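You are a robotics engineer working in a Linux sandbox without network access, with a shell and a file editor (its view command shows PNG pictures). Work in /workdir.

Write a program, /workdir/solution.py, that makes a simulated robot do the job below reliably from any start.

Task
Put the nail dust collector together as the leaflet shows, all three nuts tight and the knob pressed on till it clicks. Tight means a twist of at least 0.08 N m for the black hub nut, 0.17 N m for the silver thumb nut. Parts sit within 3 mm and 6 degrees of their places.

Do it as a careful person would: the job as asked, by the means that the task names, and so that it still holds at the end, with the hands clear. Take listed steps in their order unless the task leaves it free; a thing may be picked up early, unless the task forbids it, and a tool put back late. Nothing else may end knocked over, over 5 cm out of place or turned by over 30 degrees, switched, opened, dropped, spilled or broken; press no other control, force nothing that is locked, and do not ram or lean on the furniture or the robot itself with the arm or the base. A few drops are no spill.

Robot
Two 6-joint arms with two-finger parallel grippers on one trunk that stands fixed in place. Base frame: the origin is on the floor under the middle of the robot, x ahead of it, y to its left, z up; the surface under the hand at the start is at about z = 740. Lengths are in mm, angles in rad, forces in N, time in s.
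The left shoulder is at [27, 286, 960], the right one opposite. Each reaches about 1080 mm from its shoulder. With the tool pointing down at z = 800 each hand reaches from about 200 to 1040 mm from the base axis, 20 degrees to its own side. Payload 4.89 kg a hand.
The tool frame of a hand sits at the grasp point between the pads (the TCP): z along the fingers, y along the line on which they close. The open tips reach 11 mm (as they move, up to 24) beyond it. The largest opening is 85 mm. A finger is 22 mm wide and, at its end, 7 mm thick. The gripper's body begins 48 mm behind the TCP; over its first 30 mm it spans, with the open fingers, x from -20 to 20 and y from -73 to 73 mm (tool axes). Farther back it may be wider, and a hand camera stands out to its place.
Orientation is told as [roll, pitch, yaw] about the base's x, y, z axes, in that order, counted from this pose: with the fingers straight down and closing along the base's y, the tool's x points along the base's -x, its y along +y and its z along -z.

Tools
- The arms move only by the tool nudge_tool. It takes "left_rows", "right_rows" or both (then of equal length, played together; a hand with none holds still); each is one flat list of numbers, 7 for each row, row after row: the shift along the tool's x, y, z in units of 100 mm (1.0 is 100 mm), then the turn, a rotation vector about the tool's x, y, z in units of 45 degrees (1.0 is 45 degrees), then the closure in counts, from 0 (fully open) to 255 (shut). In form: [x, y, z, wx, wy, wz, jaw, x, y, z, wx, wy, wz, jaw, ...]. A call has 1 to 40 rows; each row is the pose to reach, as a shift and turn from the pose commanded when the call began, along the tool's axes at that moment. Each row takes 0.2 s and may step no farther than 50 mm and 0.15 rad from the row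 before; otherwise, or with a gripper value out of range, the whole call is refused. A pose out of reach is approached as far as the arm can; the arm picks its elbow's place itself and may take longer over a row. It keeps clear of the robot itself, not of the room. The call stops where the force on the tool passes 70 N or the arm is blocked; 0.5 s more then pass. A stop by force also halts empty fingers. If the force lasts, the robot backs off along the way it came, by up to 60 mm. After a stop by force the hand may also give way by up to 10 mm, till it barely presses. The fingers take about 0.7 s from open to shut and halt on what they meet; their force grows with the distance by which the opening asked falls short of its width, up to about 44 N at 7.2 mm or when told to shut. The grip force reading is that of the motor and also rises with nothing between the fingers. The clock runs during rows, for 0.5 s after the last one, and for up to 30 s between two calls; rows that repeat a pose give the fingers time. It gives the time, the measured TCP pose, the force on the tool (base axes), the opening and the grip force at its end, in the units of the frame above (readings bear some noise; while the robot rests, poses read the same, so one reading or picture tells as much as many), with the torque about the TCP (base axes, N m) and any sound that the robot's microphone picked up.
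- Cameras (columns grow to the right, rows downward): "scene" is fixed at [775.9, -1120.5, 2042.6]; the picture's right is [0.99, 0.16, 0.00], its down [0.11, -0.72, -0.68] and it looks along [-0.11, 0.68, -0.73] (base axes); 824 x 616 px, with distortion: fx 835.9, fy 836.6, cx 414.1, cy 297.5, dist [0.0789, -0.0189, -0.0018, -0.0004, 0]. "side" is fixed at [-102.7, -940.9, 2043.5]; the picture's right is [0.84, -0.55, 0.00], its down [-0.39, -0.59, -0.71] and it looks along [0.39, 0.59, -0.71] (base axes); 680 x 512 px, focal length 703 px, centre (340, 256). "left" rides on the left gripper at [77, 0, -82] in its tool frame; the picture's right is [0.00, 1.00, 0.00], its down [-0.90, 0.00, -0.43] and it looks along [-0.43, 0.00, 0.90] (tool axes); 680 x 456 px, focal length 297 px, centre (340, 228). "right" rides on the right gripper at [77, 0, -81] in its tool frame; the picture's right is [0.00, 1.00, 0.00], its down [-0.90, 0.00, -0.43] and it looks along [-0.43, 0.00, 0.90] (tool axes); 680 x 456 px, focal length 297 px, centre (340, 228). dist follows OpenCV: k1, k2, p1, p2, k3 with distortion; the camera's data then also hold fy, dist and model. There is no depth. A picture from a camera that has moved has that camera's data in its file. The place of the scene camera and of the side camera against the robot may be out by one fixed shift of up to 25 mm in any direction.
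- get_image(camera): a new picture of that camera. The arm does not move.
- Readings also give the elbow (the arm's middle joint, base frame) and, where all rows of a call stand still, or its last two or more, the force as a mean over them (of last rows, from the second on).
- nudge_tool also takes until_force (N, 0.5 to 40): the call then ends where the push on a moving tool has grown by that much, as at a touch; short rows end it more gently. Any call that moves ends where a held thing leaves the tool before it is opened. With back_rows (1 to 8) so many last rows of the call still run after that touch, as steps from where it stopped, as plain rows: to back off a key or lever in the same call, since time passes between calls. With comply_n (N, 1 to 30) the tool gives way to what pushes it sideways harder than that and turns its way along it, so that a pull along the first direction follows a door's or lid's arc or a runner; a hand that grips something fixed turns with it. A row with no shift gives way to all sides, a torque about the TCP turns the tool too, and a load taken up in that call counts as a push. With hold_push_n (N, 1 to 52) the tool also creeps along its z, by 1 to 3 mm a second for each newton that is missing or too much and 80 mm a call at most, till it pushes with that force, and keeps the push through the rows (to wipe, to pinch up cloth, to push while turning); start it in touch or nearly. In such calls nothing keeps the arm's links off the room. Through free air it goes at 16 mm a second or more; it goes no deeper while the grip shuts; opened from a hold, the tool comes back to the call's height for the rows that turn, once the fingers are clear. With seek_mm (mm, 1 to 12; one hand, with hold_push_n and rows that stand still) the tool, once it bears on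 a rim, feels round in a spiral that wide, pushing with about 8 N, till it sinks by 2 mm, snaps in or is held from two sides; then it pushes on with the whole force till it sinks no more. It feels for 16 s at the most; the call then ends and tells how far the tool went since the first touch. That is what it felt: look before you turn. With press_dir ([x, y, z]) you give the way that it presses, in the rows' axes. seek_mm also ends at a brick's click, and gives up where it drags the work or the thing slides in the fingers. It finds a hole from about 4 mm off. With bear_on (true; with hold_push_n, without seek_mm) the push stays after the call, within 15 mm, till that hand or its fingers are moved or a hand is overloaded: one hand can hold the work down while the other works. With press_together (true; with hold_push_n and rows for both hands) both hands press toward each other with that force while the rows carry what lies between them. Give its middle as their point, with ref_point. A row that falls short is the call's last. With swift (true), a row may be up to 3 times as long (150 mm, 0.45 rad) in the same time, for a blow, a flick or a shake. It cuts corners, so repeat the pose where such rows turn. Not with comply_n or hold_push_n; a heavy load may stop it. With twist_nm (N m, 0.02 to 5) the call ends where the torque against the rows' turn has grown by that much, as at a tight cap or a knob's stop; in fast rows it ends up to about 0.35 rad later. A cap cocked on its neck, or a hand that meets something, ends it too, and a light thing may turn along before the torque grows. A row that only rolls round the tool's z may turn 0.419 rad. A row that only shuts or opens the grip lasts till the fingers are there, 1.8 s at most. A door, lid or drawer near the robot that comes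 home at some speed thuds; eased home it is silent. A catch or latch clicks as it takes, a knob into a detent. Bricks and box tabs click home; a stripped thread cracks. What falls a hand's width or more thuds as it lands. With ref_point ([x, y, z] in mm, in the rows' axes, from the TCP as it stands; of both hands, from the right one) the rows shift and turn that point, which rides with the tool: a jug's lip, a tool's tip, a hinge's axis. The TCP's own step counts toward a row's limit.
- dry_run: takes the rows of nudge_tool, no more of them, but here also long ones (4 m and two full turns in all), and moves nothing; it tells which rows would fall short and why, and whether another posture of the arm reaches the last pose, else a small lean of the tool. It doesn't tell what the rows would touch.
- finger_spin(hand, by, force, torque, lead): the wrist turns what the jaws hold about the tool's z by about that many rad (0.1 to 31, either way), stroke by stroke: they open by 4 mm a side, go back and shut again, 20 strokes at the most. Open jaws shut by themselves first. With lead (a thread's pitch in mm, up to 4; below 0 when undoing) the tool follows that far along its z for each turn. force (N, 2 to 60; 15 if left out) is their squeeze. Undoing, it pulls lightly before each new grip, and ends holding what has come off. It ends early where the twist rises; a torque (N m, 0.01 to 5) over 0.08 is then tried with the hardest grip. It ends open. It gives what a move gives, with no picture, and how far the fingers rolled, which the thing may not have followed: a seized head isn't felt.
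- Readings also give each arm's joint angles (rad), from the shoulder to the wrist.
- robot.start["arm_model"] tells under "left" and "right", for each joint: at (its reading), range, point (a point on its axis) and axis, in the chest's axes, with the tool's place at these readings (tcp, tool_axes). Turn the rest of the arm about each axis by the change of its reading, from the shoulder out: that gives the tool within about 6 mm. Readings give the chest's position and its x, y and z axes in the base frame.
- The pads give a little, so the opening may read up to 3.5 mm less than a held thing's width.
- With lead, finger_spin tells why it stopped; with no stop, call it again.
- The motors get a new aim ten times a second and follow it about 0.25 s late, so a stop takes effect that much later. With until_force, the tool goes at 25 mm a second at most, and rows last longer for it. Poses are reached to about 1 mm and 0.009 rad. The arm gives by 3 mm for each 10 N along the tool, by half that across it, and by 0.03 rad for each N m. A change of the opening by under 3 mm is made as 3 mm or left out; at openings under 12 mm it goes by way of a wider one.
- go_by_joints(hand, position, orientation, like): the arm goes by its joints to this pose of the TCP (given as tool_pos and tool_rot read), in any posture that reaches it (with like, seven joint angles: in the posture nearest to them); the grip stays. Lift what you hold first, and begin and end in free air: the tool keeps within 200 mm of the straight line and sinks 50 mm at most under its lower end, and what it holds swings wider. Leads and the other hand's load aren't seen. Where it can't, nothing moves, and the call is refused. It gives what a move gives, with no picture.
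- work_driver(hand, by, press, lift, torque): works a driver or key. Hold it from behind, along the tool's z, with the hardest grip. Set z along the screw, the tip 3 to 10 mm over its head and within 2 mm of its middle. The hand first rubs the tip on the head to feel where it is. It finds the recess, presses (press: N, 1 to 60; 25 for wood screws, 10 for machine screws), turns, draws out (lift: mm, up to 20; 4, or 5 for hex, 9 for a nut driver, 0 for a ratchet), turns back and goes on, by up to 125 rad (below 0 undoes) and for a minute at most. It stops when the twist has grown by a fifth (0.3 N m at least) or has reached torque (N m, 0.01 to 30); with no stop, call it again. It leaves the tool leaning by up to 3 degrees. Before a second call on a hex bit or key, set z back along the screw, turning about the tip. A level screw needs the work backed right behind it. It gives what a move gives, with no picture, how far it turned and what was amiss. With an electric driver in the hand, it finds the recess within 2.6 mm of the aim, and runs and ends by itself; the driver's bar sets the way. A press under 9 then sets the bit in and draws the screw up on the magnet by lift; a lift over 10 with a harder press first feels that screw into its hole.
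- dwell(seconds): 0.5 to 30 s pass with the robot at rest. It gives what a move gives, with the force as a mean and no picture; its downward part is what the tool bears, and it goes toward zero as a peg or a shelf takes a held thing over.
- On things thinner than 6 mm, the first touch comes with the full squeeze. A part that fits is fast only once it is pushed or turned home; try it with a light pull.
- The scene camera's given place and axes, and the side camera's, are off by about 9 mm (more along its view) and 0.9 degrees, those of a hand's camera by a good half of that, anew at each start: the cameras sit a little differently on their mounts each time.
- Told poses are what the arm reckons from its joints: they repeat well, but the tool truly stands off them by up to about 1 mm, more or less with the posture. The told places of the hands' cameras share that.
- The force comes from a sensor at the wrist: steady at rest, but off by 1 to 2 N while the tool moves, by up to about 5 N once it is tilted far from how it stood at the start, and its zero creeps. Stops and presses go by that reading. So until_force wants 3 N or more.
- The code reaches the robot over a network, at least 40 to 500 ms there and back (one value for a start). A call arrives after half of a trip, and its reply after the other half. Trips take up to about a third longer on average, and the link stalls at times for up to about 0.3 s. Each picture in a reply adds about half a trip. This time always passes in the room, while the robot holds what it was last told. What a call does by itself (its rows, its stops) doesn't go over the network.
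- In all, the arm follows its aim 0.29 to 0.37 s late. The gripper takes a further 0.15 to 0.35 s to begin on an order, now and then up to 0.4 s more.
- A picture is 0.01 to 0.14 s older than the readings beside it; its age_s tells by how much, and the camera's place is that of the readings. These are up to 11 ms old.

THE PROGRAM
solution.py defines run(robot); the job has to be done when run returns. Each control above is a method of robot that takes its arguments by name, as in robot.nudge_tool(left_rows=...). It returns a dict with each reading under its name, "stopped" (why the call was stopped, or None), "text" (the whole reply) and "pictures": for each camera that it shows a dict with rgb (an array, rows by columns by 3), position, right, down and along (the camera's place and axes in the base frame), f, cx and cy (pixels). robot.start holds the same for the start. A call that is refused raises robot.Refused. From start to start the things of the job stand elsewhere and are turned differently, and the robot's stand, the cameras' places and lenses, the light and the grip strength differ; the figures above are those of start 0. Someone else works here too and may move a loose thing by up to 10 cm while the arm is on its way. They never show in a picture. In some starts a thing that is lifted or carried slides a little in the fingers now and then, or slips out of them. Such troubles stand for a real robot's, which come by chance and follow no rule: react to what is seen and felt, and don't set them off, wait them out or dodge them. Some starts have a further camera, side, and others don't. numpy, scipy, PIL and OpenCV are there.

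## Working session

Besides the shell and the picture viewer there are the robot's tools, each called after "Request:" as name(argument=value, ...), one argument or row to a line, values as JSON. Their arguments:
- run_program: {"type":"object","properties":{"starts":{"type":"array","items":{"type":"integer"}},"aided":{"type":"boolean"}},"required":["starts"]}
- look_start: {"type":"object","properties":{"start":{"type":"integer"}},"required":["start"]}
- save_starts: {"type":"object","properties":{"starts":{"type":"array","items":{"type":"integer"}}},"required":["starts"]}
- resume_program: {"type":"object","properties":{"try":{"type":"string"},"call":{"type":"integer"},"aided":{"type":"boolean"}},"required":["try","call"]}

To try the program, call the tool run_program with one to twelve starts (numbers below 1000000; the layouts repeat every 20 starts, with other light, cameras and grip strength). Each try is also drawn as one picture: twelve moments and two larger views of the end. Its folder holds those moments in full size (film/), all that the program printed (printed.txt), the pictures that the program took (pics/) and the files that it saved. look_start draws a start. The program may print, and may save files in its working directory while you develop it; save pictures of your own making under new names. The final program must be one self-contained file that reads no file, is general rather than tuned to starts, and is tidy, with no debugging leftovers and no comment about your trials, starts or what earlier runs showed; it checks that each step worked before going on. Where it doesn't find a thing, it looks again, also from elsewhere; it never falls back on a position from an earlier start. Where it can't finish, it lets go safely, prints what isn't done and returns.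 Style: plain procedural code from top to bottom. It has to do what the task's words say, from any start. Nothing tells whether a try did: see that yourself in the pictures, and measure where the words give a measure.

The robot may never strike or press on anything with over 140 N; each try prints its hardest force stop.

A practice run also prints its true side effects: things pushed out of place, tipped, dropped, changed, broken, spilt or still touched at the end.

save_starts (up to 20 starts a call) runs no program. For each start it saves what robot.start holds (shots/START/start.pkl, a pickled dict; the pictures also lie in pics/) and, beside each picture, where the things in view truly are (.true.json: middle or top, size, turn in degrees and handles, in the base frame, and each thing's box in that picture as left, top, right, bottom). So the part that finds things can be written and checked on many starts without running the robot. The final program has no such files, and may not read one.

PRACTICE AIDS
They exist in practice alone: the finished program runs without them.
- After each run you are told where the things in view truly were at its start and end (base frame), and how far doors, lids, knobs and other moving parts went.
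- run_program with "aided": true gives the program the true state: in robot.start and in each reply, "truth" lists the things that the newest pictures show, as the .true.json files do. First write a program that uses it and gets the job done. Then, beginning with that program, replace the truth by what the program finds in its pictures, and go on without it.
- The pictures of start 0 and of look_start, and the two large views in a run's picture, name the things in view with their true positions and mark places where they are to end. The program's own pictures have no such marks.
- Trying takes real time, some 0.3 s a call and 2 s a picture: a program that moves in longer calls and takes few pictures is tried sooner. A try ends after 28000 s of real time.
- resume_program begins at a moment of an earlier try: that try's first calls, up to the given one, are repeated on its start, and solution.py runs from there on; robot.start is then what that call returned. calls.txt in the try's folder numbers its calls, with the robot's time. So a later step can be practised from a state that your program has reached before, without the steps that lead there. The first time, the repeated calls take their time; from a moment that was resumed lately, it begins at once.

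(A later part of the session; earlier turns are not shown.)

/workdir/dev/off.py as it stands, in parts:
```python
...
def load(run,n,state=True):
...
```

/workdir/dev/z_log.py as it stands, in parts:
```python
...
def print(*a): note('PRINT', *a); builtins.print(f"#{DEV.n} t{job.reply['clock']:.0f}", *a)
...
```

```bash
cd /workdir && sed -n 255,290p dev/a_core.py; cat dev/c_look.py; cat dev/z_log.py
```

```text
    left, _, right = np.linalg.svd(np.array([shot["right"], shot["down"], shot["along"]], float).T)
    rgb = np.asarray(shot["rgb"], np.float32)
    smooth = cv2.GaussianBlur(rgb, (0, 0), 0.7)
    view = Record(hand=hand, told=pose(shot["position"], left @ right), rgb=smooth, gap=gap, focal=shot["f"],
                  centre=np.array([shot["cx"], shot["cy"]]) - 0.5, fields={})
    view.covered = cover(view, [apply(view_tool(view), hull) for hull in gripper_hulls(gap)])
    return view


def look(hand):
    shot = job.robot.get_image(camera=hand)["pictures"][hand]
    return make_view(hand, shot, float(reading(hand, "finger_gap")))


def view_camera(view):
    return view.told @ arms[view.hand].mount


def view_tool(view):
    return view.told @ inverse(pose(arms[view.hand].camera_place, CAMERA_AXES))


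def project(view, points):
    local = apply(inverse(view_camera(view)), points)
    return local[..., :2] / np.maximum(local[..., 2:], 1.0) * view.focal + view.centre


def box_corners(x0, x1, y0, y1, z0, z1):
    return np.array([(x, y, z) for x in (x0, x1) for y in (y0, y1) for z in (z0, z1)], float)


def gripper_hulls(gap):
    """Convex pieces of the gripper in the tool frame."""
    half, tip = gap / 2, tip_depth(gap)
    finger = [box_corners(-11, 11, half, half + 7.5, tip - 38, tip),
              box_corners(-8, 8, half, half + 14, tip - 45, tip - 6),


# ---------------------------------------------------------------- looking about

VIEWPOINTS = [("left", 600, 330), ("right", 600, -150), ("right", 640, -290), ("left", 640, 190), ("right", 440, -20),
              ("left", 440, 400), ("right", 460, -480), ("left", 560, 600), ("right", 660, -520)]
EVERYWHERE = np.ones(AREA.shape[:2], bool)


def vantage(hand, point, height, yaw, pitch):
    """The pose, this high over the table, from which the camera looks at a point, as nearly as the arm can."""
    axes, z = tool_axes(yaw, pitch), job.table + height
    camera, along = axes @ CAMERA_PLACE, axes @ CAMERA_AXES[:, 2]
    return within_reach(hand, pose(point - camera + along * (z + camera[2] - point[2]) / along[2], axes))


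def look_from(hand, tool):
    travel(hand, tool, gap=OPEN)
    return look(hand)


def look_down_on(hand, place):
    """Two pictures between which only the wrist turns: they fix a place against the wrist's own axis."""
    yaws = sorted((-1.0, 1.0), key=lambda yaw: abs(yaw - yaw_of(arms[hand].aim)))
    return [look_from(hand, within_reach(hand, pose([*place[:2], job.table + CLEAR + 12], tool_axes(yaw)))) for yaw in yaws]


def survey(hand, x, y):
    call_on(hand)
    job.surveys[hand, x, y] = look_from(hand, pose([x, y, job.table + 260], tool_axes(0, 0.15)))
    return job.surveys[hand, x, y]


def find_housing():
    for viewpoint in VIEWPOINTS:
        view = survey(*viewpoint)
        for frame, merit in sightings(HOUSING, view, EVERYWHERE):
            if merit > 0.55:
                job.housing = at_height(frame, job.table)
                return
    raise Trouble("the housing was not found")


def follow_housing(views, hide=None):
    """Measures the housing anew near where it was.  Tells whether it is still there."""
    frame, _ = slide(assembly_edges, spun(job.housing, (-0.02, 0, 0.02), np.zeros(3)), views, patch(6, 1.0), hide=hide)
    frame, support = fit(assembly_edges, frame, views, LEVEL, hide=hide)
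    trace("housing", frame, support)
    if support < (0.36 if fitted("filter") else 0.5):
        return False
    if fitted("filter"):
        frame, s = fit(housing_edges, frame, views, (1, 1, 1, 1e-3, 1e-3, 0.01), (2, 1.5, 1.5), hide)
        trace("housing alone", frame, s)
    job.housing = flat([*frame[:2, 3], job.table], yaw_of(frame))
    return True


def calibrate(hand):
    """Finds how the hand's camera really sits, from four pictures of the bare housing.  Gives the table's height."""
    call_on(hand)
    arm, middle = arms[hand], middle_of(HOUSING, job.housing) + UP * RIM
    views, slopes, offsets = [], [np.diag([0.05] * 3 + [0.3] * 3)], [np.zeros(6)]
    for yaw, pitch, height in ((1.9, 0.1, 150), (0.5, -0.45, 160), (-0.2, 0.2, 140), (-1.3, 0.1, 150)):
        views.append(look_from(hand, vantage(hand, middle, height, -arm.side * yaw, pitch)))
        tool = told_pose(hand)
        slopes.append(np.c_[tool[:3, :3], np.eye(3)])
        offsets.append(views[-1].told[:3, 3] - apply(tool, CAMERA_PLACE))
    errors = np.linalg.lstsq(np.vstack(slopes), np.concatenate(offsets), rcond=None)[0]
    arm.aim = shifted(arm.aim, errors[3:] - arm.bias)
    arm.camera_place, arm.bias, arm.mount = CAMERA_PLACE + errors[:3], errors[3:], np.eye(4)

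    corners, seen = box_corners(*OUTLINE, 13, RIM), []
    for view in views:
        frame, _ = slide(housing_edges, spun(job.housing, np.arange(-2, 3) * 0.02, np.zeros(3)), [view], patch(28, 2.0))
        frame, _ = fit(housing_edges, frame, [view], (8, 8, 8, 0.02, 0.02, 0.03), (8, 6, 5, 4, 3, 2, 1.5))
        seen.append(project(view, apply(frame, corners)))

    def misses(x):
        arm.mount = pose(x[:3], turn(x[3:6]))
        points = apply(job.housing @ flat([x[6], x[7], 0], x[8]), corners)
        return np.r_[np.ravel([project(view, points) - pixels for view, pixels in zip(views, seen)]), x[:3] / 8, x[3:6] / 0.02]

    x = least_squares(misses, np.zeros(9), loss="soft_l1").x
    arm.mount = pose(x[:3], turn(x[3:6]))
    frame, support = fit(housing_edges, job.housing @ flat([x[6], x[7], 0], x[8]), views, LEVEL, mount=True)
    trace("calibrated " + hand, frame, support)
    if support < 0.8:
        arm.mount = np.eye(4)
        return None
    job.housing = flat([*frame[:2, 3], job.table], yaw_of(frame))
    return frame[2, 3]


def prepare():
    """Finds the housing and sets both cameras right."""
    find_housing()
    for viewpoint in VIEWPOINTS[:2]:
        if viewpoint not in job.surveys:
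            survey(*viewpoint)
    heights = {}
    for hand in ["left", "right"] * 3:
        if heights.get(hand) is None:
            heights[hand] = calibrate(hand)
            if heights[hand] is None:
                find_housing()
    if None in heights.values():
        raise Trouble("the cameras could not be set by the housing")
    job.table = float(np.mean(list(heights.values())))
    job.housing = at_height(job.housing, job.table)


def side_views(hand, part, frame):
    """Two slanting pictures of a part, from the sides where the housing hides least of it."""
    middle = middle_of(part, frame)
    points = middle + box_corners(-9, 9, -9, 9, -4, 4)
    tools = [vantage(hand, middle, max(CLEAR + 18, middle[2] - job.table + 60), yaw, -0.3) for yaw in (-1.2, -2.1, -0.4, 1.2, 2.1, 0.4)]
    seen = [clear_of_housing(points, apply(tool, CAMERA_PLACE)).sum() for tool in tools]
    pair = max(((i, k) for i in range(3) for k in range(3, 6)), key=lambda pair: seen[pair[0]] + seen[pair[1]])
    return [look_from(hand, tools[i]) for i in sorted(pair, key=lambda i: abs(yaw_of(tools[i]) - yaw_of(arms[hand].aim)))]


def examine(hand, part, last, fallen):
    """Looks closely for the part round this pose.  Gives its pose and the pictures, or None."""
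    call_on(hand)
    place = last[:3, 3]
    views = [look_from(hand, vantage(hand, np.array([*place[:2], job.table + 20]), 160, 0, -0.1))]
    found = sightings(part, views[0], (apart(AREA, place) < 140) & (terrain(AREA) == 0))
    for f, m in found: trace("sighting", f, m)
    guess, merit = max(found, key=lambda item: item[1] - 0.001 * apart(item[0][:3, 3], place), default=(last, 0))
    if fallen:
        views += look_down_on(hand, place)
        guess, merit = max((fit(part.edges, start, views, FREE) for start in (guess, last)), key=lambda item: item[1])
        if merit < 0.75 or at_a_fitted_nut(guess[:3, 3]):
            guess, merit = hunt(part, views, last)
    if merit < (0.4 if fallen else 0.15) or not reaches(hand, guess[:3, 3]):
        return None
    if not fallen or apart(guess[:3, 3], place) > 10:
        views = views[:1] + look_down_on(hand, guess[:3, 3])
    frame, support = match_any(part, guess, views)
    trace("three views", frame, support)
    if support < 0.68 or tilt_of(frame) > slack(part):
        views += side_views(hand, part, frame if support > 0.45 else guess)
        frame, support = match_any(part, frame if support > 0.45 else guess, views)
        trace("five views", frame, support)
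    if support < (0.6 if part in (MOTOR, THUMB_NUT) else 0.5) or at_a_fitted_nut(frame[:3, 3]):
        return None
    if tilt_of(frame) < slack(part):
        frame, s = fit(part.edges, flat(frame[:3, 3], yaw_of(frame)), views[1:3], (3, 3, 1, 1e-3, 1e-3, 0.05), (2, 1.5, 1.5))
        trace("level", frame, s)
        for floor in (job.table, job.table + BOARD_TOP):
            if abs(frame[2, 3] - floor) < 3:
                frame = at_height(frame, floor)
        frame = flat(frame[:3, 3], yaw_of(frame))
    return frame, views


def slack(part):
    """The lean under which a part counts as standing upright."""
    return 0.03 if part.size > 100 else 0.06 if part.period else 0.13


def hand_for(place, seats):
    """The hand for a part at this place: one that also reaches a seat of it, if there is one."""
    hands = sorted(arms, key=lambda hand: (not reaches(hand, place), not reachable(hand, seats), apart(place, arms[hand].shoulder)))
    return hands[0]


def reachable(hand, seats):
    """The seats that this hand reaches, the farthest first."""
    places = {id(seat): apply(job.housing, seat.place) for seat in seats}
    return sorted((seat for seat in seats if reaches(hand, places[id(seat)])), key=lambda seat: -places[id(seat)][0])


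def leads(part):
    """Poses round which the part may be, likeliest first, each with whether it may have fallen there."""
    on_housing = flat(middle_of(HOUSING, job.housing), yaw_of(job.housing))
    if job.left_at is not None:
        yield job.left_at, True
    for viewpoint in [None] + 2 * sorted(VIEWPOINTS, key=lambda point: (abs(point[2]) > 350, (point[0] == "left") != (part.size > 100))):
        wanted, views = terrain(AREA) == 0, [survey(*viewpoint)] if viewpoint else list(job.surveys.values())
        for place in [] if viewpoint else job.emptied:
            wanted &= apart(AREA, place) > 20
        guesses = sorted((item for view in views for item in sightings(part, view, wanted)), key=lambda item: -item[1])
        for guess, merit in guesses[:2]:
            trace("guess", guess, merit)
            if merit > 0.22:
                yield guess, False
        if viewpoint == VIEWPOINTS[3]:
            yield on_housing, True


def find(part, seats):
    """Gives the hand that is to take the part, the part's pose, and close pictures of it."""
    tried = []
    for guess, fallen in leads(part):
        place = guess[:3, 3]
        if fallen or sum(apart(place, other) < 20 for other in tried) < 1:
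            tried += [place] * (not fallen)
            hand = hand_for(place, seats)
            found = examine(hand, part, guess, fallen)
            if found:
                return (hand, *found)
    raise Lost(f"the {part.name} was not found")


# ---- dev logging
import pickle, time, os, traceback, builtins
np.set_printoptions(precision=2, suppress=True, linewidth=220, legacy='1.25')
DEV = Record(n=0, t0=time.time())
_log = open('log.txt', 'w')
def note(*a): builtins.print(*a, file=_log, flush=True)
def print(*a): note('PRINT', *a); builtins.print(f"#{DEV.n} t{job.reply['clock']:.0f}", *a)
def show(T):
    return f"{T[:3,3]} yaw {np.degrees(yaw_of(T)):.1f} tilt {np.degrees(np.arccos(np.clip(T[2,2],-1,1))):.1f}"
def trace(what, T, s): note(what, show(T), f'{s:.2f}')
def state():
    j = {k: v for k, v in vars(job).items() if k in ('table', 'housing', 'shaft', 'emptied', 'left_at', 'heard')}
    j['taken'] = [(s.part.name, tuple(s.place)) for s in job.taken]; j['surveys'] = {k: v.n for k, v in job.surveys.items()}
    j['held'] = job.held and dict(vars(job.held), part=job.held.part.name, views=[v.n for v in job.held.views])
    return dict(job=j, arms={h: dict(vars(a)) for h, a in arms.items()})
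_send = send
def send(control, **arguments):
    r = _send(control, **arguments); DEV.n += 1
    h = 'left' if 'left_rows' in arguments else 'right'
    opts = ' '.join(f'{k}={v}' if not k.endswith('_rows') else f'{len(v)//7}r' for k, v in arguments.items())
    known = ('clock', 'left_', 'right_', 'left joints', 'right joints', 'chest ')
    extra = [l for l in r['text'].split('\n') if not l.startswith(known)]
    T = tool_pose(h); e = T[:3, 3] - arms[h].aim[:3, 3]
    note(f"  #{DEV.n} t{r['clock']} {h[0]} {opts} p{T[:3,3].round(1)} y{np.degrees(yaw_of(T)):.0f} e{e.round(1)} F{r[h+'_ft_force']} Mz{r[h+'_wrist_torque'][2]} g{r[h+'_finger_gap']}/{r[h+'_finger_force']}", *extra)
    return r
def look(hand):
    r = job.robot.get_image(camera=hand); shot = r['pictures'][hand]; gap = float(reading(hand, 'finger_gap'))
    v = make_view(hand, shot, gap); DEV.n += 1; v.n = DEV.n
    ok, png = cv2.imencode('.png', np.asarray(shot['rgb'])[:, :, ::-1], [cv2.IMWRITE_PNG_COMPRESSION, 1])
    pickle.dump(dict(hand=hand, shot=dict(shot, rgb=png), gap=gap, truth=r.get('truth'), **state()), open(f'v{DEV.n:03d}.pkl', 'wb'))
    note(f"  #{DEV.n} look {hand}")
    return v
_fit_part = fit_part
def fit_part(seats):
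    note('STEP', seats[0].part.name, DEV.n); pickle.dump(state(), open(f's{DEV.n:03d}.pkl', 'wb')); return _fit_part(seats)
_run = run
def run(robot):
    try: _run(robot)
    except Exception: print(traceback.format_exc())
    print('real', round(time.time() - DEV.t0), 'cpu', round(time.process_time()))
```

```bash
cd /workdir && cat dev/d_handle.py; cat dev/off.py dev/t13.py dev/pl.sh dev/v.py
```

```text
# ---------------------------------------------------------------- taking and putting down

PITCH_RANGE = (-0.47, 1.0)


def opening(part):
    return part.width + 13


def gripper_points(gap):
    """Points all over the outside of the gripper and its camera, in the tool frame."""
    half, tip = gap / 2, tip_depth(gap)
    layers = [((-12, -6, 0, 6, 12), (half + 1, half + 5, half + 9), (tip, tip - 4)),
              ((-10, 0, 10), (half + 8, half + 15), (tip - 8, tip - 16, tip - 26, tip - 36)),
              ((-16, 0, 16), (half + 15, half + 34), (tip - 42,)),
              ((-22, 22), (0, 30, 60), (-55,)), ((-42, 42), (0, 30), (-90, -120, -150)), ((60, 80, 100), (0, 25), (-70,))]
    return np.array([(x, side * y, z) for xs, ys, zs in layers for x in xs for y in ys for z in zs for side in (-1, 1)], float)


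def obstruction(tools, gap, views):
    """For each pose, how many points of the gripper may meet something.

    The housing is known.  Elsewhere, a low point is free if a picture shows bare table or board behind it.
    """
    points = np.array([apply(tool, gripper_points(gap)) for tool in tools])
    local = apply(inverse(job.housing), points)
    height = points[..., 2] - job.table
    free = (height > 45) | within(local[..., :2], OUTLINE)
    for view in views:
        pixels = project(view, points)
        bare = np.maximum(sample(likeness(view, WOOD), pixels), sample(likeness(view, BOARD), pixels) * (height > BOARD_TOP + 0.5))
        free |= (bare > 0.2) & in_sight(view, pixels) & (height > -1)
    for box in BODY + fitted_bulk():
        free &= ~within(local, box, 1.0)
    return (~free).sum(1)


def grip_pose(part, frame, heading=0.0, pitch=0.0):
    """The tool's pose on a part."""
    return frame @ pose((0, 0, part.top - part.depth / 2), tool_axes(heading, pitch)) @ pose((0, 0, part.depth / 2 - tip_depth(part.width)))


def lift_needed(part, frame, tool):
    """How far a grip must be raised to keep the finger tips off what the part lies on."""
    floor = min(frame[2, 3], frame[2, 3] + part.top * frame[2, 2]) - np.sin(tilt_of(frame)) * part.width / 2
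    return max(0.0, floor + 1.2 - apply(tool, [(x, 0, tip_depth(part.width)) for x in (-11, 11)])[:, 2].min())


def must_right(part, frame):
    return tilt_of(frame) > (0.55 if part.period else slack(part))


def plan_grip(hand, part, frame, views):
    """The best pose of the tool on the part, the part's frame for it, and the tool's pitch against the part.

    A part that lies over is taken so that pitching the wrist stands it up, or as nearly so as there is room for.
    """
    options = []
    if must_right(part, frame):
        axis, tilt = frame[:3, 2], tilt_of(frame)
        level = not part.period and abs(axis[2]) > 0.95
        for bearing in np.arctan2(axis[1], axis[0]) + np.arange(8 if level else 1) * np.pi / 4:
            lean = np.arctan2(axis @ [np.cos(bearing), np.sin(bearing), 0], axis[2])
            hinged = pose(middle_of(part, frame), turn(UP * bearing) @ turn([0, lean, 0])) @ pose((0, 0, -part.top / 2))
            for heading, sign in ((0, 1), (np.pi, -1)):
                for pitch in [*np.linspace(*PITCH_RANGE, 10), 0.0, np.clip(sign * lean, *PITCH_RANGE)]:
                    in_hand = wrap(pitch - sign * lean)
                    down = np.clip(in_hand, *PITCH_RANGE)
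                    left = abs(in_hand - down)
                    options.append((hinged, heading, in_hand, (8 if left > 0.45 else 0) + 6 * left + abs(pitch) + 0.5 * abs(down)))
    else:
        for heading in np.arange(0, 2 * np.pi, part.period or np.pi / 8) + (np.pi / 2 if part.size > 100 else 0):
            options += [(frame, heading, pitch, 200 * abs(pitch)) for pitch in (0.0, -0.15, 0.15)]
    tools = [grip_pose(part, *option[:3]) for option in options]
    lifts = [lift_needed(part, frame, tool) for tool in tools]
    tools = [shifted(tool, UP * lift) for tool, lift in zip(tools, lifts)]
    blocked = obstruction(tools, opening(part), views)
    costs = [option[3] + 0.3 * lift + 2 * count + abs(yaw_of(tool))
             + 1000 * (abs(yaw_of(tool)) > SWING or stretch(hand, shifted(tool, UP * 100)) > REACH)
             for option, tool, lift, count in zip(options, tools, lifts, blocked)]
    best = int(np.argmin(costs))
    trace(f"grip: blocked {blocked[best]} (min {blocked.min()}) lift {lifts[best]:.1f} in-hand pitch {options[best][2]:.2f}", tools[best], costs[best])
    return tools[best], options[best][0], options[best][2]


def carrying_height(part):
    """The height of the TCP at which a held part, or the fingers alone, clear everything on the table."""
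    return job.table + CLEAR + tip_depth(part.width) + max(part.top - part.depth, 4)


def go_down_to(hand, tool, part):
    """Brings the open fingers from above to this pose round a part, or as near as still gives them a hold."""
    top = max(tool[2, 3] + 20, job.table + CLEAR + 24)
    travel(hand, within_reach(hand, at_height(tool, top)), gap=opening(part))
    move(hand, at_height(tool, top - 8))
    if lower(hand, tool[2, 3], 5):
        if tool_pose(hand)[2, 3] > tool[2, 3] + part.depth - 3:
            raise Trouble(f"the fingers met something on their way to the {part.name}")
        move(hand, shifted(arms[hand].aim, UP * 1.0))


def take(hand, part, frame, views):
    """Picks the part up.  From then on job.held tells how it sits in the hand, and how the camera sees it there."""
    job.left_at = frame
    tool, frame, pitch = plan_grip(hand, part, frame, views)
    go_down_to(hand, tool, part)
    gap = set_gap(hand, SHUT)
    if not -2.5 < gap - part.width < 1.5:
        raise Trouble(f"the fingers shut to {gap} mm")
    seat = inverse(tool) @ frame
    seat[:3, 3] += inverse(tool)[:3, :3] @ (tool - tool_pose(hand))[:3, 3] * [1, 0, 1]
    view = look(hand)
    seen, support = fit(part.edges, view_tool(view) @ seat, [view], IN_HAND)
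    trace(f"taken {seat[:3, 3]} seen {(inverse(view_tool(view)) @ seen)[:3, 3]} px {drift(part, view, view_tool(view) @ seat, seen):.1f}", seen, support)
    job.emptied.append(frame[:3, 3])
    if move(hand, shifted(arms[hand].aim, UP * 12), step=4, until_force=7):
        move(hand, tool, step=4)
        raise Trouble("it does not come free")
    job.held = Record(hand=hand, part=part, seat=seat, pitch=pitch, home=tool, views=views,
                      seen=inverse(view_tool(view)) @ seen, support=support)
    move(hand, within_reach(hand, at_height(arms[hand].aim, max(carrying_height(part), arms[hand].aim[2, 3]))), step=25)


def holds(hand, part):
    return reading(hand, "finger_gap") > part.width - 6


def let_go(hand, gap):
    """Opens the fingers and takes the hand straight up, clear of everything."""
    set_gap(hand, gap)
    job.held = None
    rise(hand)


def rise(hand):
    aim = arms[hand].aim
    top = max(aim[2, 3], job.table + CLEAR + 24)
    move(hand, at_height(aim, min(aim[2, 3] + 20, top)), step=10)
    move(hand, within_reach(hand, at_height(aim, top)), step=30)


def put_down(tool):
    """Sets the held part down with the tool at about this pose."""
    hand, part = job.held.hand, job.held.part
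    travel(hand, within_reach(hand, at_height(tool, max(carrying_height(part), tool[2, 3] + 10))), step=25)
    move(hand, at_height(tool, arms[hand].aim[2, 3] - 2))
    lower(hand, tool[2, 3] - 10, 4)
    job.left_at = tool_pose(hand) @ job.held.seat
    let_go(hand, opening(part))


def put_on_table(hands):
    """Stands the held part, as upright as the wrist allows, on bare table that all these hands reach."""
    held = job.held
    views = held.views + list(job.surveys.values())
    bare = np.zeros(AREA.shape[:2])
    for view in views:
        pixels = level_pixels(view, job.table)
        bare = np.maximum(bare, (sample(likeness(view, WOOD), pixels) > 0.1) & in_sight(view, pixels))
    roomy = disc_mean(bare, EVERYWHERE, held.part.size + 28) > 0.97
    roomy &= (AREA[..., 0] > 430) & (AREA[..., 0] < 720) & (apart(AREA, middle_of(HOUSING, job.housing)) > 150 + held.part.size)
    spots = sorted(AREA[::8, ::8][roomy[::8, ::8]], key=lambda spot: apart(spot, held.home[:3, 3]))
    spots = [spot for spot in spots if all(reaches(hand, spot + [25, 0]) for hand in hands)][:60]
    axes = tool_axes(0, np.clip(held.pitch, *PITCH_RANGE))
    middle = axes @ middle_of(held.part, held.seat)
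    tools = [pose([*spot, job.table + held.part.top / 2] - middle, axes) for spot in spots]
    tools = [tool for tool in tools if stretch(held.hand, at_height(tool, carrying_height(held.part))) < REACH]
    if not tools:
        raise Trouble(f"no room was found to stand the {held.part.name}")
    blocked = obstruction([shifted(tool, UP * 5) for tool in tools], opening(held.part), views)
    put_down(tools[int(np.argmin(blocked + 0.05 * np.arange(len(tools))))])


def put_back():
    """Sets the held part down again: where it was taken, unless that was on the housing."""
    held = job.held
    hand, aim = held.hand, arms[held.hand].aim
    move(hand, within_reach(hand, at_height(aim, max(aim[2, 3], carrying_height(held.part)))), step=8)
    if terrain(held.home[None, None, :2, 3]).any():
        put_on_table([hand])
    else:
        put_down(held.home)


def recover():
    """After a trouble: puts back what is held, and gets the working hand clear."""
    if job.held and holds(job.held.hand, job.held.part):
        try:
            put_back()
        except Trouble as trouble:
            print(f"{job.held.part.name}: {trouble}")
    if job.held:
        job.left_at = tool_pose(job.held.hand) @ job.held.seat
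    for hand in arms:
        if not arms[hand].parked and arms[hand].gap < OPEN:
            let_go(hand, min(OPEN, max(arms[hand].gap, reading(hand, "finger_gap") + 9)))


# ---------------------------------------------------------------- fitting
# A seat: the part's final place in the housing's frame, the height of its underside as it first meets its
# peg or recess, and the height to which it then slips.  torque: what a nut is tightened to.

def seat_for(part, place, entry, rest, bulk, torque=0.0):
    return Record(part=part, place=np.array(place, float), entry=entry, rest=rest, bulk=bulk, torque=torque)


STEPS = [[seat_for(MOTOR, (0, 0, 8), 13, 8, [(-20, 20, -20, 20, 0, 22), (-3, 3, -3, 3, 0, 49)])],
         [seat_for(FAN, (0, 0, 22), 49, 21.5, [(-48, 48, -48, 48, 0, 32), (-14, 14, -14, 14, 0, 38)])],
         [seat_for(HUB_NUT, (0, 0, 38), 49, 44, [], 0.15)],
         [seat_for(FILTER, (0, 0, FILTER_FLOOR), STUD_TOP, FILTER_FLOOR, [(-92, 92, -67, 67, 40, 74)])],
         [seat_for(GRILLE, (0, 0, GRILLE_FLOOR), STUD_TOP, GRILLE_FLOOR, [(-92, 92, -67, 67, 40, 77)])],
         *[[seat_for(THUMB_NUT, (x, 0, 77), STUD_TOP, 83, [(x - 12, x + 12, -12, 12, 60, 91)], 0.26) for x in (-STUD_X, STUD_X)]] * 2,
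         [seat_for(KNOB, (*STEM, 53.5), STEM_TOP, 55, [(53, 80, -111, -85, RIM, 71)])],
         [seat_for(PAD, (-24.25, -98.3, 47), RIM, 47, [(-84, 35, -118, -79, 40, 79.5)])]]
RETRIES = [(0.0, 0.0)] + [(radius * np.cos(a), radius * np.sin(a)) for radius, count in ((0.9, 6), (1.8, 10))
                          for a in np.arange(count) * 2 * np.pi / count]


def seat_pose(seat, z=None):
    """Where the part belongs.  The fan and its nut follow the motor's shaft."""
    place = seat.place + (job.shaft if seat.part in (FAN, HUB_NUT) else 0)
    return job.housing @ pose([*place[:2], seat.place[2] if z is None else z])


def placing_pose(seat, held, z):
    """The tool's pose that has the held part over its seat at this height, with the wrist turned least."""
    part = seat.part
    tool = seat_pose(seat, z) @ inverse(held)
    if part is KNOB:
        # The fingers shut along the filter's side, for there is no room between it and the knob.
        change = wrap(yaw_of(job.housing) + np.pi / 2, np.pi) - yaw_of(tool)
    else:
        change = (wrap(yaw_of(tool), part.period) if part.period else 0) - yaw_of(tool)
    return seat_pose(seat, z) @ flat((0, 0, 0), change) @ inverse(held)


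def drift(part, view, before, after):
    """How many pixels lie between the part's outlines at two poses."""
    points = part.edges(apply(inverse(before), view_camera(view)[:3, 3]))[:, :3]
    pixels = project(view, apply(before, points))
    seen = in_sight(view, pixels)
    return np.sqrt(np.sum((project(view, apply(after, points)) - pixels)[seen] ** 2) / max(1, seen.sum()))


def check_held(view):
    """Sees whether the part still sits in the hand as it was taken.  Gives the part of the picture that it hides."""
    held = job.held
    part, tool = held.part, view_tool(view)
    frame, support = fit(part.edges, tool @ held.seen, [view], IN_HAND)
    moved = drift(part, view, tool @ held.seen, frame)
    trace(f"held px {moved:.1f} was {held.support:.2f} now {(inverse(tool) @ frame - held.seen)[:3, 3]} {turn_of(inverse(tool) @ frame @ inverse(held.seen)) * 1000}", frame, support)
    if moved > 2.5 or support < held.support - 0.3:
        raise Trouble("it has slid in the fingers")
    half = {"filter": (94, 69), "grille": (94, 69), "pad": (61, 21), "motor": (21, 21)}.get(part.name)
    outline = box_corners(-half[0], half[0], -half[1], half[1], 0, part.top) if half else \
        np.vstack([circle(part.size, z, 12)[:, :3] for z in (0, part.top)])
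    return cover(view, [apply(tool @ held.seat, outline)])


def look_at_seat(hand, seat):
    """Measures the housing with the empty hand, the arm posed as it will be for a part that hides it."""
    call_on(hand)
    if not follow_housing(look_down_on(hand, seat_pose(seat)[:3, 3])):
        raise HousingMoved


def hover(seat, z, step):
    held = job.held
    travel(held.hand, placing_pose(seat, held.seat, z), step=step)
    view = look(held.hand)
    if not holds(held.hand, held.part):
        raise Slipped
    hide = check_held(view)
    before = job.housing
    if not follow_housing([view], hide):
        raise HousingMoved
    if held.part.size > 100 and apart(job.housing[:3, 3], before[:3, 3]) < 1.5:
        job.housing = before


def insert(seat):
    """Carries the held part to its seat and lowers it till it is in; after a miss it tries close by."""
    held = job.held
    hand, arm = held.hand, arms[held.hand]
    hover(seat, CLEAR + 2, 25)
    if seat.entry < 70:
        hover(seat, seat.entry + 12, 15)
    for x, y in RETRIES:
        above = placing_pose(seat, held.seat, seat.entry + 3)
        above = shifted(above, turn(UP * yaw_of(above)) @ [x, y, 0])
        move(hand, at_height(arm.aim, max(arm.aim[2, 3], above[2, 3])), above, step=8)
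        bottom = above[2, 3] - 3 - (seat.entry - seat.rest)
        for force in (5, 10, 15):
            free = reading(hand, "ft_force")
            lower(hand, bottom - 4, force, 3.0)
            left = tool_pose(hand)[2, 3] - bottom
            trace(f"try {x:.1f} {y:.1f} left {left:.1f} of {seat.entry - seat.rest} F {reading(hand, 'ft_force') - free}", inverse(job.housing) @ tool_pose(hand) @ held.seat, 0)
            if not holds(hand, held.part):
                raise Slipped
            if -3 < left < min(3, (seat.entry - seat.rest) / 2):
                return
            if not 0 < left < seat.entry - seat.rest - 3:
                break
    raise Trouble(f"the {held.part.name} would not go in")


def wrist(hand, steps, **options):
    """Runs rows, each a sink (mm), a roll (rad) and a gap, counted from the pose at the start.  Tells if a twist ended it."""
    arm = arms[hand]
    rows = [float(x) for sink, roll, gap in steps for x in (0, 0, sink / 100, 0, 0, roll / (np.pi / 4), counts(gap))]
    sink, roll, arm.gap = steps[-1]
    arm.aim = arm.aim @ flat((0, 0, sink), roll)
    stopped = send("nudge_tool", **{f"{hand}_rows": rows}, **options)["stopped"]
    if stopped:
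        reset_aim(hand)
        if "torque grew" not in stopped:
            raise Trouble(stopped)
    return bool(stopped)


def rolls(hand, yaw, step):
    angle = yaw_of(arms[hand].aim) - yaw
    count = int(abs(angle) / step) + 1
    return [angle * (k + 1) / count for k in range(count)]


def grip_again(hand, part, sink, yaw, gap):
    """Opens, follows the nut down, turns back to this heading and shuts to this gap."""
    wide, angles = part.width + 9, rolls(hand, yaw, 0.41)
    wrist(hand, [(0, 0, wide), (sink, 0, wide), *[(sink, angle, wide) for angle in angles], (sink, angles[-1], gap)])


def tighten(hand, seat):
    """Turns the nut on in small steps while reading the twist.  Tells whether it is tight."""
    grip_again(hand, seat.part, 0, 1.0, seat.part.width + 9)
    zero, most = reading(hand, "wrist_torque")[2], 0.0
    set_gap(hand, SHUT)
    for count in range(36):
        wrist(hand, [(0, 0.06, SHUT)])
        most = max(most, reading(hand, "wrist_torque")[2] - zero)
        if most > seat.torque or (count > 4 and most < 0.06):
            break
    trace(f"tighten {count} steps", tool_pose(hand), most)
    return most > seat.torque


def screw(hand, seat):
    """Runs the nut down its thread, whose pitch is 1 mm, stroke by stroke, and tightens it."""
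    part, turns, sink = seat.part, 0.0, 0.0
    set_gap(hand, part.width + 9)
    move(hand, grip_pose(part, flat(seat_pose(seat, seat.rest)[:3, 3], yaw_of(arms[hand].aim))), step=3)
    for _ in range(16):
        grip_again(hand, part, sink, SWING, part.width - 3)
        if reading(hand, "finger_gap") < part.width - 2.2:
            raise Trouble(f"the {part.name} is not on its thread")
        gap = arms[hand].gap
        stopped = wrist(hand, [(0, angle, gap) for angle in rolls(hand, -SWING, 0.41 if turns < 4.6 else 0.25)], twist_nm=0.1)
        stroke = (SWING - yaw_of(arms[hand].aim)) / (2 * np.pi)
        turns += stroke
        trace(f"turns {turns:.2f}", tool_pose(hand), stopped)
        sink = stroke if turns < seat.rest - seat.place[2] + 0.5 else 0.0
        if stopped and tighten(hand, seat):
            return
    raise Trouble(f"the {part.name} did not get tight")


def press_home(hand, seat):
    """Presses on the knob with the shut finger tips till it clicks, yielding to what pushes sideways."""
    arm = arms[hand]
    set_gap(hand, KNOB.width + 9)
    top = pose(apply(seat_pose(seat, seat.rest), (0, 0, KNOB.top + tip_depth(0))), arm.aim[:3, :3])
    move(hand, at_height(arm.aim, top[2, 3] + 6), shifted(top, UP * 6), step=8)
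    set_gap(hand, SHUT)
    zero, push = reading(hand, "ft_force"), np.zeros(3)
    lower(hand, top[2, 3] - 4, 4, 3.0)
    for _ in range(20):
        if "snap" in job.heard or push[2] > 50:
            break
        move(hand, shifted(arm.aim, [0.15 * push[0], 0.15 * push[1], -2.5]))
        push = reading(hand, "ft_force") - zero
    move(hand, shifted(top, UP * 10), step=5)
    if "snap" not in job.heard and push[2] < 50:
        raise Trouble("the knob did not click")


def on_seat(seat, frame, highest):
    """Whether a part at this pose is in its seat, its underside no higher than given."""
    part = seat.part
    local = inverse(seat_pose(seat)) @ frame
    turned = abs(wrap(yaw_of(local), part.period)) if part.period else 0.0
    return (np.hypot(*local[:2, 3]) < 2.8 and -3.5 < local[2, 3] < highest - seat.place[2] + 3
            and tilt_of(local) < max(0.09, slack(part)) and turned < 0.09)


def confirm(hand, seat):
    """Looks whether the part sits as it should."""
    part = seat.part
    views = look_down_on(hand, seat_pose(seat)[:3, 3])
    job.taken.append(seat)
    found = follow_housing(views)
    job.taken.pop()
    frame, support = fit(part.edges, seat_pose(seat), views, (3, 3, 3, 0.03, 0.03, 0.05), (5, 4, 3, 2, 1.5, 1.5))
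    trace("confirm", inverse(job.housing) @ frame, support)
    if not found:
        raise HousingMoved
    if support < 0.5 or not on_seat(seat, frame, seat.place[2]):
        raise Trouble(f"the {part.name} is not seen in its place")
    if part in (MOTOR, FAN):
        job.shaft = (inverse(job.housing) @ frame)[:3, 3] * [1, 1, 0]


def try_to_fit(part, seats):
    """One go at a step.  Gives the seat once the part is fitted there, or None if it was only stood elsewhere."""
    if part.size > 100 and job.left_at is None:
        look_at_seat("left" if reachable("left", seats) else "right", seats[0])
    hand, frame, views = find(part, seats)
    in_reach = reachable(hand, seats)
    seat = next((seat for seat in in_reach if on_seat(seat, frame, seat.rest)), None)
    if seat is None:
        job.heard = ""
        take(hand, part, frame, views)
        if must_right(part, frame) or not in_reach:
            put_on_table([hand] if in_reach else list(arms))
            return None
        seat = in_reach[0]
        insert(seat)
        job.held, job.left_at = None, seat_pose(seat)
    elif seat.torque or part is KNOB:
        held = inverse(grip_pose(part, np.eye(4)))
        go_down_to(hand, placing_pose(seat, held, frame[2, 3] - job.table), part)
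    if seat.torque:
        screw(hand, seat)
    if part is KNOB:
        press_home(hand, seat)
    let_go(hand, part.width + (5 if part is PAD else 10))
    confirm(hand, seat)
    return seat


def fit_part(seats):
    """Does one step of the leaflet, with fresh goes after a slip or a miss."""
    seats = [seat for seat in seats if not any(seat is other for other in job.taken)]
    part, job.left_at, reason = seats[0].part, None, None
    for _ in range(9):
        try:
            seat = try_to_fit(part, seats)
        except Lost:
            raise
        except (Trouble, job.robot.Refused) as trouble:
            print(f"{part.name}: {trouble}")
            reason = trouble
            recover()
            if isinstance(trouble, HousingMoved):
                find_housing()
            continue
        if seat:
            job.taken.append(seat)
            print(f"{part.name}: fitted")
            return
    raise Trouble(f"the {part.name} could not be fitted: {reason}")


def run(robot):
    job.robot, job.reply, job.heard = robot, robot.start, ""
    job.table, job.housing, job.shaft = 740.0, None, np.zeros(3)
    job.surveys, job.taken, job.emptied = {}, [], []
    job.held = job.left_at = None
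    for hand, side in (("left", 1), ("right", -1)):
        shoulder = np.add(robot.start["chest position"], robot.start["arm_model"][hand]["point"][0])
        arms[hand] = Record(side=side, shoulder=shoulder, gap=OPEN, parked=False, balance=None,
                            bias=np.zeros(3), mount=np.eye(4), camera_place=CAMERA_PLACE)
        reset_aim(hand)
    try:
        prepare()
        for seats in STEPS:
            fit_part(seats)
        print("The dust collector is put together.")
    except (Trouble, robot.Refused) as trouble:
        print(f"Stopped: {trouble}.  Not done: " + ", ".join(seats[0].part.name for seats in STEPS[len(job.taken):]))
    try:
        recover()
        for hand in arms:
            if not arms[hand].parked:
                park(hand)
    except (Trouble, robot.Refused) as trouble:
        print(f"The hands could not be taken clear: {trouble}")
import pickle,json,sys,glob,time,os,re
for f in sorted(glob.glob('/workdir/dev/[a-y]_*.py')): exec(compile(open(f).read(),f,'exec'))
sys.path.insert(0,'/workdir/dev')
from mont import mont
np.set_printoptions(precision=2, suppress=True, linewidth=220, legacy='1.25')
cv2.setNumThreads(1)
PARTS={p.name:p for p in (HOUSING,MOTOR,FAN,HUB_NUT,FILTER,GRILLE,THUMB_NUT,KNOB,PAD)}
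NAMES={'collector housing':HOUSING,'fan motor':MOTOR,'fan wheel':FAN,'black hub nut':HUB_NUT,'pleated filter':FILTER,'grille':GRILLE,'silver thumb nut':THUMB_NUT,'speed knob':KNOB,'wrist pad':PAD}
def reset():
    job.taken=[];job.table=740.;job.surveys={};job.shaft=np.zeros(3);job.emptied=[];job.left_at=job.held=job.housing=None
    for h,s in (('left',1),('right',-1)): arms[h]=Record(bias=np.zeros(3),gap=OPEN,mount=np.eye(4),camera_place=CAMERA_PLACE,aim=np.eye(4),balance=None,side=s,shoulder=np.array([60,420.*s,960]))
reset()
def show(T): return f"{T[:3,3]} yaw {np.degrees(yaw_of(T)):.1f} tilt {np.degrees(np.arccos(np.clip(T[2,2],-1,1))):.1f}"
def trace(what,T,s): print(what,show(T),f'{s:.2f}')
def rundir(run): return run if os.path.isdir(run) else sorted(glob.glob(f'/workdir/runs/*{run}'))[-1]
def load(run,n,state=True):
    d=pickle.load(open(f'{rundir(run)}/v{n:03d}.pkl','rb'))
    if state:
        reset()
        for h,a in d['arms'].items(): vars(arms[h]).update(a)
        j=dict(d.get('job') or dict(fitted=d['fitted']))
        j['taken']=[min((x for st in STEPS for x in st if x.part.name==n_),key=lambda x:apart(x.place,p)) for n_,p in j.get('taken',[])]; j['surveys']={}
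        if j.get('held'): j['held']=Record(**dict(j['held'],part=PARTS[j['held']['part']]))
        vars(job).update(j)
    shot=dict(d['shot'],rgb=cv2.imdecode(d['shot']['rgb'],1)[:,:,::-1])
    v=make_view(d['hand'],shot,d['gap']); v.raw=shot['rgb']; v.d=d; v.n=n; return v
def overlay(v,items,zoom=3,pad=30,crop=True,gain=1.0,hide=None):
    im=cv2.resize(np.clip(v.raw[:,:,::-1]*gain,0,255).astype(np.uint8),None,fx=zoom,fy=zoom,interpolation=cv2.INTER_CUBIC); allp=[]
    for model,T in items:
        pts,px,nr,sh=seen_edges(model,T,v,hide)
        if len(px)<2: continue
        o,c=find_edges(v,px,nr,sh,2)
        for p,oo,cc in zip(px,o,c):
            q=(p+.5)*zoom-.5; cv2.circle(im,(int(q[0]*16),int(q[1]*16)),int(16*max(1,zoom/3)),(0,255,0) if abs(oo)<.9 and cc>4 else (0,0,255),-1,16,4)
        allp.append(px)
    if crop and allp:
        a=np.vstack(allp); lo=np.maximum(a.min(0)-pad,0)*zoom; hi=(a.max(0)+pad)*zoom
        im=im[int(lo[1]):int(hi[1]),int(lo[0]):int(hi[0])]
    return np.ascontiguousarray(im[::-1,::-1])
def logviews(run):
    out=[];tag='survey';k=0
    for l in open(f'{rundir(run)}/log.txt'):
        if l.startswith('CLOSE'): tag=l.strip()[6:];k=0
        elif l.startswith('calib'): tag='calib'
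        elif ' look ' in l:
            n=int(l.split()[0][1:]); out.append((n,tag,k)); k+=1
    return out
exec(open('/workdir/dev/off.py').read())
for run,ns,part,c in (('008_start45',(105,107,109),HUB_NUT,(573,-330,850)),('008_start45',(190,192,194),HUB_NUT,(635,86,780)),('008_start40',(459,461,463),THUMB_NUT,(680,-33,820)),('008_start40',(513,515,517),THUMB_NUT,(680,-33,820)),('008_start40',(77,79,81),MOTOR,(672,45,750)),('008_start47',(213,215,217),GRILLE,(567,432,850))):
    V=[load(run,n) for n in ns]; t=time.time()
    T,s=hunt(part,V,flat(c,2.9)); print('==>',show(T),s,time.time()-t)
    T,s=match_any(part,T,V); print('   ',show(T),s)
    tool,_,_=plan_grip(V[0].hand,part,T,V)
#!/bin/bash
# pl.sh run from to : compact log
f=/workdir/runs/$1/log.txt; [ -f $f ] || f=/workdir/runs/$1/printed.txt
awk -v a=${2:-0} -v b=${3:-9999} '/^  #/{n=substr($1,2)+0} n>=a && n<=b' $f | grep -v '^\.\.\.' | sed -e "s/'//g; s/_rows//g; s/the force on the tool changed by as much as was asked; the commanded pose now lies on the row.*/TOUCH/; s/(right hand)//; s/(left hand)//; s/  */ /g; s/\[ /[/g; s/ \]/]/g; s/, /,/g; s/nudge //" | cut -c1-${4:-260}
# v.py run n1 n2 ... [-z zoom] [-c x y z] : raw views, optionally cropped round a base-frame point
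import sys
exec(open('/workdir/dev/off.py').read())
a=sys.argv[1:]; run=a.pop(0); zoom=1;c=None;r=60;cols=3
if '-z' in a: i=a.index('-z'); zoom=float(a[i+1]); del a[i:i+2]
if '-r' in a: i=a.index('-r'); r=int(a[i+1]); del a[i:i+2]
if '-k' in a: i=a.index('-k'); cols=int(a[i+1]); del a[i:i+2]
if '-c' in a: i=a.index('-c'); c=np.array(a[i+1:i+4],float); del a[i:i+4]
ims=[]
for n in a:
    v=load(run,int(n)); im=np.ascontiguousarray(v.raw[:,:,::-1])
    if c is not None:
        p=project(v,c).astype(int); im=cv2.copyMakeBorder(im,r,r,r,r,cv2.BORDER_CONSTANT); p=np.clip(p,0,[679,455]); im=im[p[1]:p[1]+2*r,p[0]:p[0]+2*r]
    im=cv2.resize(im,None,fx=zoom,fy=zoom,interpolation=cv2.INTER_CUBIC)[::-1,::-1].copy()
    cv2.putText(im,str(n),(4,16),0,.5,(0,255,255),1); ims.append(im)
mont(ims,'/workdir/dev/m1.png',cols,1)
```

View /workdir/start0/pics/000_scene.png

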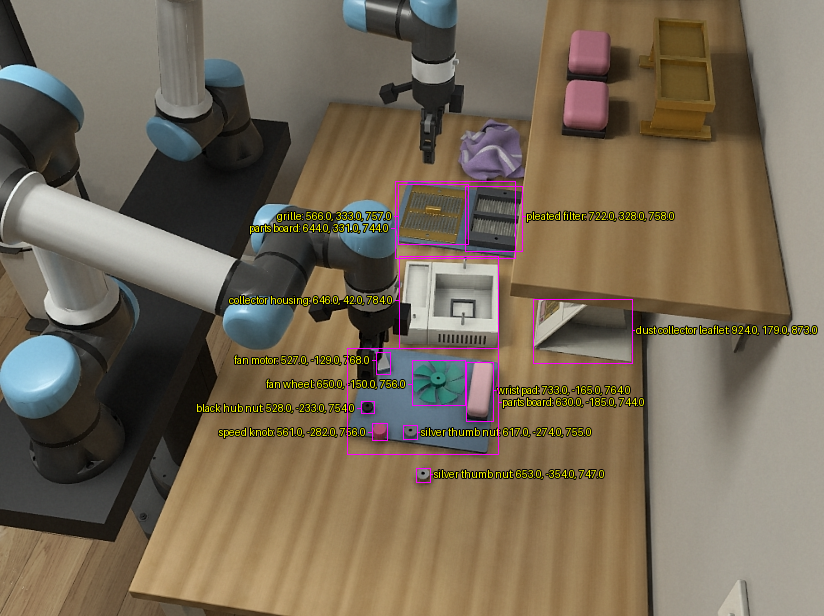

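```bash
cd /workdir && sed -n 288,303p dev/a_core.py; ls runs/008_start42 | head -30; cat runs/008_start42/printed.txt | head -60; python3 - <<'E'
import json
d=json.load(open('shots/5/pics/000_scene.true.json'))
print(json.dumps(d)[:3000])
E
```

```text
    half, tip = gap / 2, tip_depth(gap)
    finger = [box_corners(-11, 11, half, half + 7.5, tip - 38, tip),
              box_corners(-8, 8, half, half + 14, tip - 45, tip - 6),
              np.vstack([box_corners(-15, 15, half - 1, half + 33, tip - 56, tip - 40), box_corners(-20, 20, 5, 66, -75, -62)])]
    return finger + [hull * [1, -1, 1] for hull in finger] + [box_corners(-20, 20, -35, 35, -75, -48)]


def cover(view, hulls, margin=3):
    """The part of the picture that these convex bodies hide."""
    mask = np.zeros(view.rgb.shape[:2], np.uint8)
    for hull in hulls:
        outline = np.clip(project(view, hull), -5000, 5000).astype(np.int32)
        cv2.fillConvexPoly(mask, cv2.convexHull(outline), 1)
    return cv2.dilate(mask, np.ones((2 * margin + 1,) * 2, np.uint8)) > 0


calls.txt
film
film.png
log.txt
pics
printed.txt
s024.pkl
s049.pkl
s074.pkl
s122.pkl
s150.pkl
solution.py
v003.pkl
v006.pkl
v009.pkl
v011.pkl
v013.pkl
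v015.pkl
v018.pkl
v020.pkl
v022.pkl
v024.pkl
v026.pkl
v028.pkl
v030.pkl
v038.pkl
v040.pkl
v047.pkl
v049.pkl
v051.pkl
#49 t83 motor: fitted
#74 t126 fan: fitted
#122 t242 hub nut: fitted
#150 t294 filter: fitted
#168 t326 grille: the housing is not where it was
#187 t361 grille: the fingers shut to 0.0 mm on the grille
#204 t389 grille: the housing is not where it was
#227 t431 grille: the housing is not where it was
#250 t472 grille: the housing is not where it was
#273 t514 grille: the housing is not where it was
#296 t555 grille: the housing is not where it was
#319 t596 grille: the housing is not where it was
#342 t638 grille: the housing is not where it was
#351 t653 Stopped: the grille could not be fitted: the housing is not where it was.  Not done: grille, thumb nut, thumb nut, knob, pad
#355 t660 real 2224 cpu 45
{"time_s": 0.0, "things": [{"name": "collector housing", "centre": [631.0, 61.0, 784.0], "size": [188.0, 196.0, 88.0], "yaw": -11.0, "tilt": 0, "foot_top_z": [740.0, 828.0], "box": [337, 269, 431, 365]}, {"name": "fan motor", "centre": [522.0, -117.0, 768.0], "size": [40.0, 40.0, 41.0], "yaw": -90.0, "tilt": 0, "foot_top_z": [748.0, 789.0], "box": [374, 382, 402, 406]}, {"name": "fan wheel", "centre": [650.0, -150.0, 756.0], "size": [103.0, 104.0, 16.0], "yaw": -90.0, "tilt": 0, "foot_top_z": [748.0, 764.0], "box": [426, 361, 478, 402]}, {"name": "pleated filter", "centre": [734.0, 302.0, 758.0], "size": [184.0, 134.0, 20.0], "yaw": -91.0, "tilt": 0, "foot_top_z": [748.0, 768.0], "box": [339, 211, 425, 277]}, {"name": "grille", "centre": [519.0, 325.0, 757.0], "size": [184.0, 134.0, 18.0], "yaw": -39.0, "tilt": 0, "foot_top_z": [748.0, 766.0], "box": [257, 247, 340, 293]}, {"name": "wrist pad", "centre": [733.0, -165.0, 764.0], "size": [119.0, 39.0, 33.0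], "yaw": -90.0, "tilt": 0, "foot_top_z": [748.0, 781.0], "box": [467, 353, 516, 395]}, {"name": "black hub nut", "centre": [547.0, -304.0, 751.0], "size": [22.0, 22.0, 13.0], "yaw": -5.0, "tilt": 90, "foot_top_z": [737.0, 764.0], "box": [443, 452, 455, 464]}, {"name": "silver thumb nut", "centre": [605.0, -253.0, 755.0], "size": [25.0, 25.0, 14.0], "yaw": 90.0, "tilt": 0, "foot_top_z": [748.0, 762.0], "box": [455, 417, 468, 430]}, {"name": "silver thumb nut", "centre": [737.0, -345.0, 747.0], "size": [25.0, 25.0, 14.0], "yaw": -127.0, "tilt": 0, "foot_top_z": [740.0, 754.0], "box": [540, 426, 553, 439]}, {"name": "speed knob", "centre": [615.0, -299.0, 753.0], "size": [26.0, 26.0, 17.0], "yaw": 77.0, "tilt": 26, "foot_top_z": [739.0, 768.0], "box": [470, 432, 487, 448]}, {"name": "parts board", "centre": [630.0, -185.0, 744.0], "size": [210.0, 260.0, 8.0], "yaw": -90.0, "tilt": 0, "foot_top_z": [740.0, 748.0], "box": [370, 354, 537, 465]}, {"name": "parts board", "centre": [656.0, 304.0, 744.0], "size": [210.0, 320.0, 8.0], "yaw": -91.0, "tilt": 0, "foot_top_z": [740.0, 748.0], "box": [273, 213, 432, 297]}]}
```

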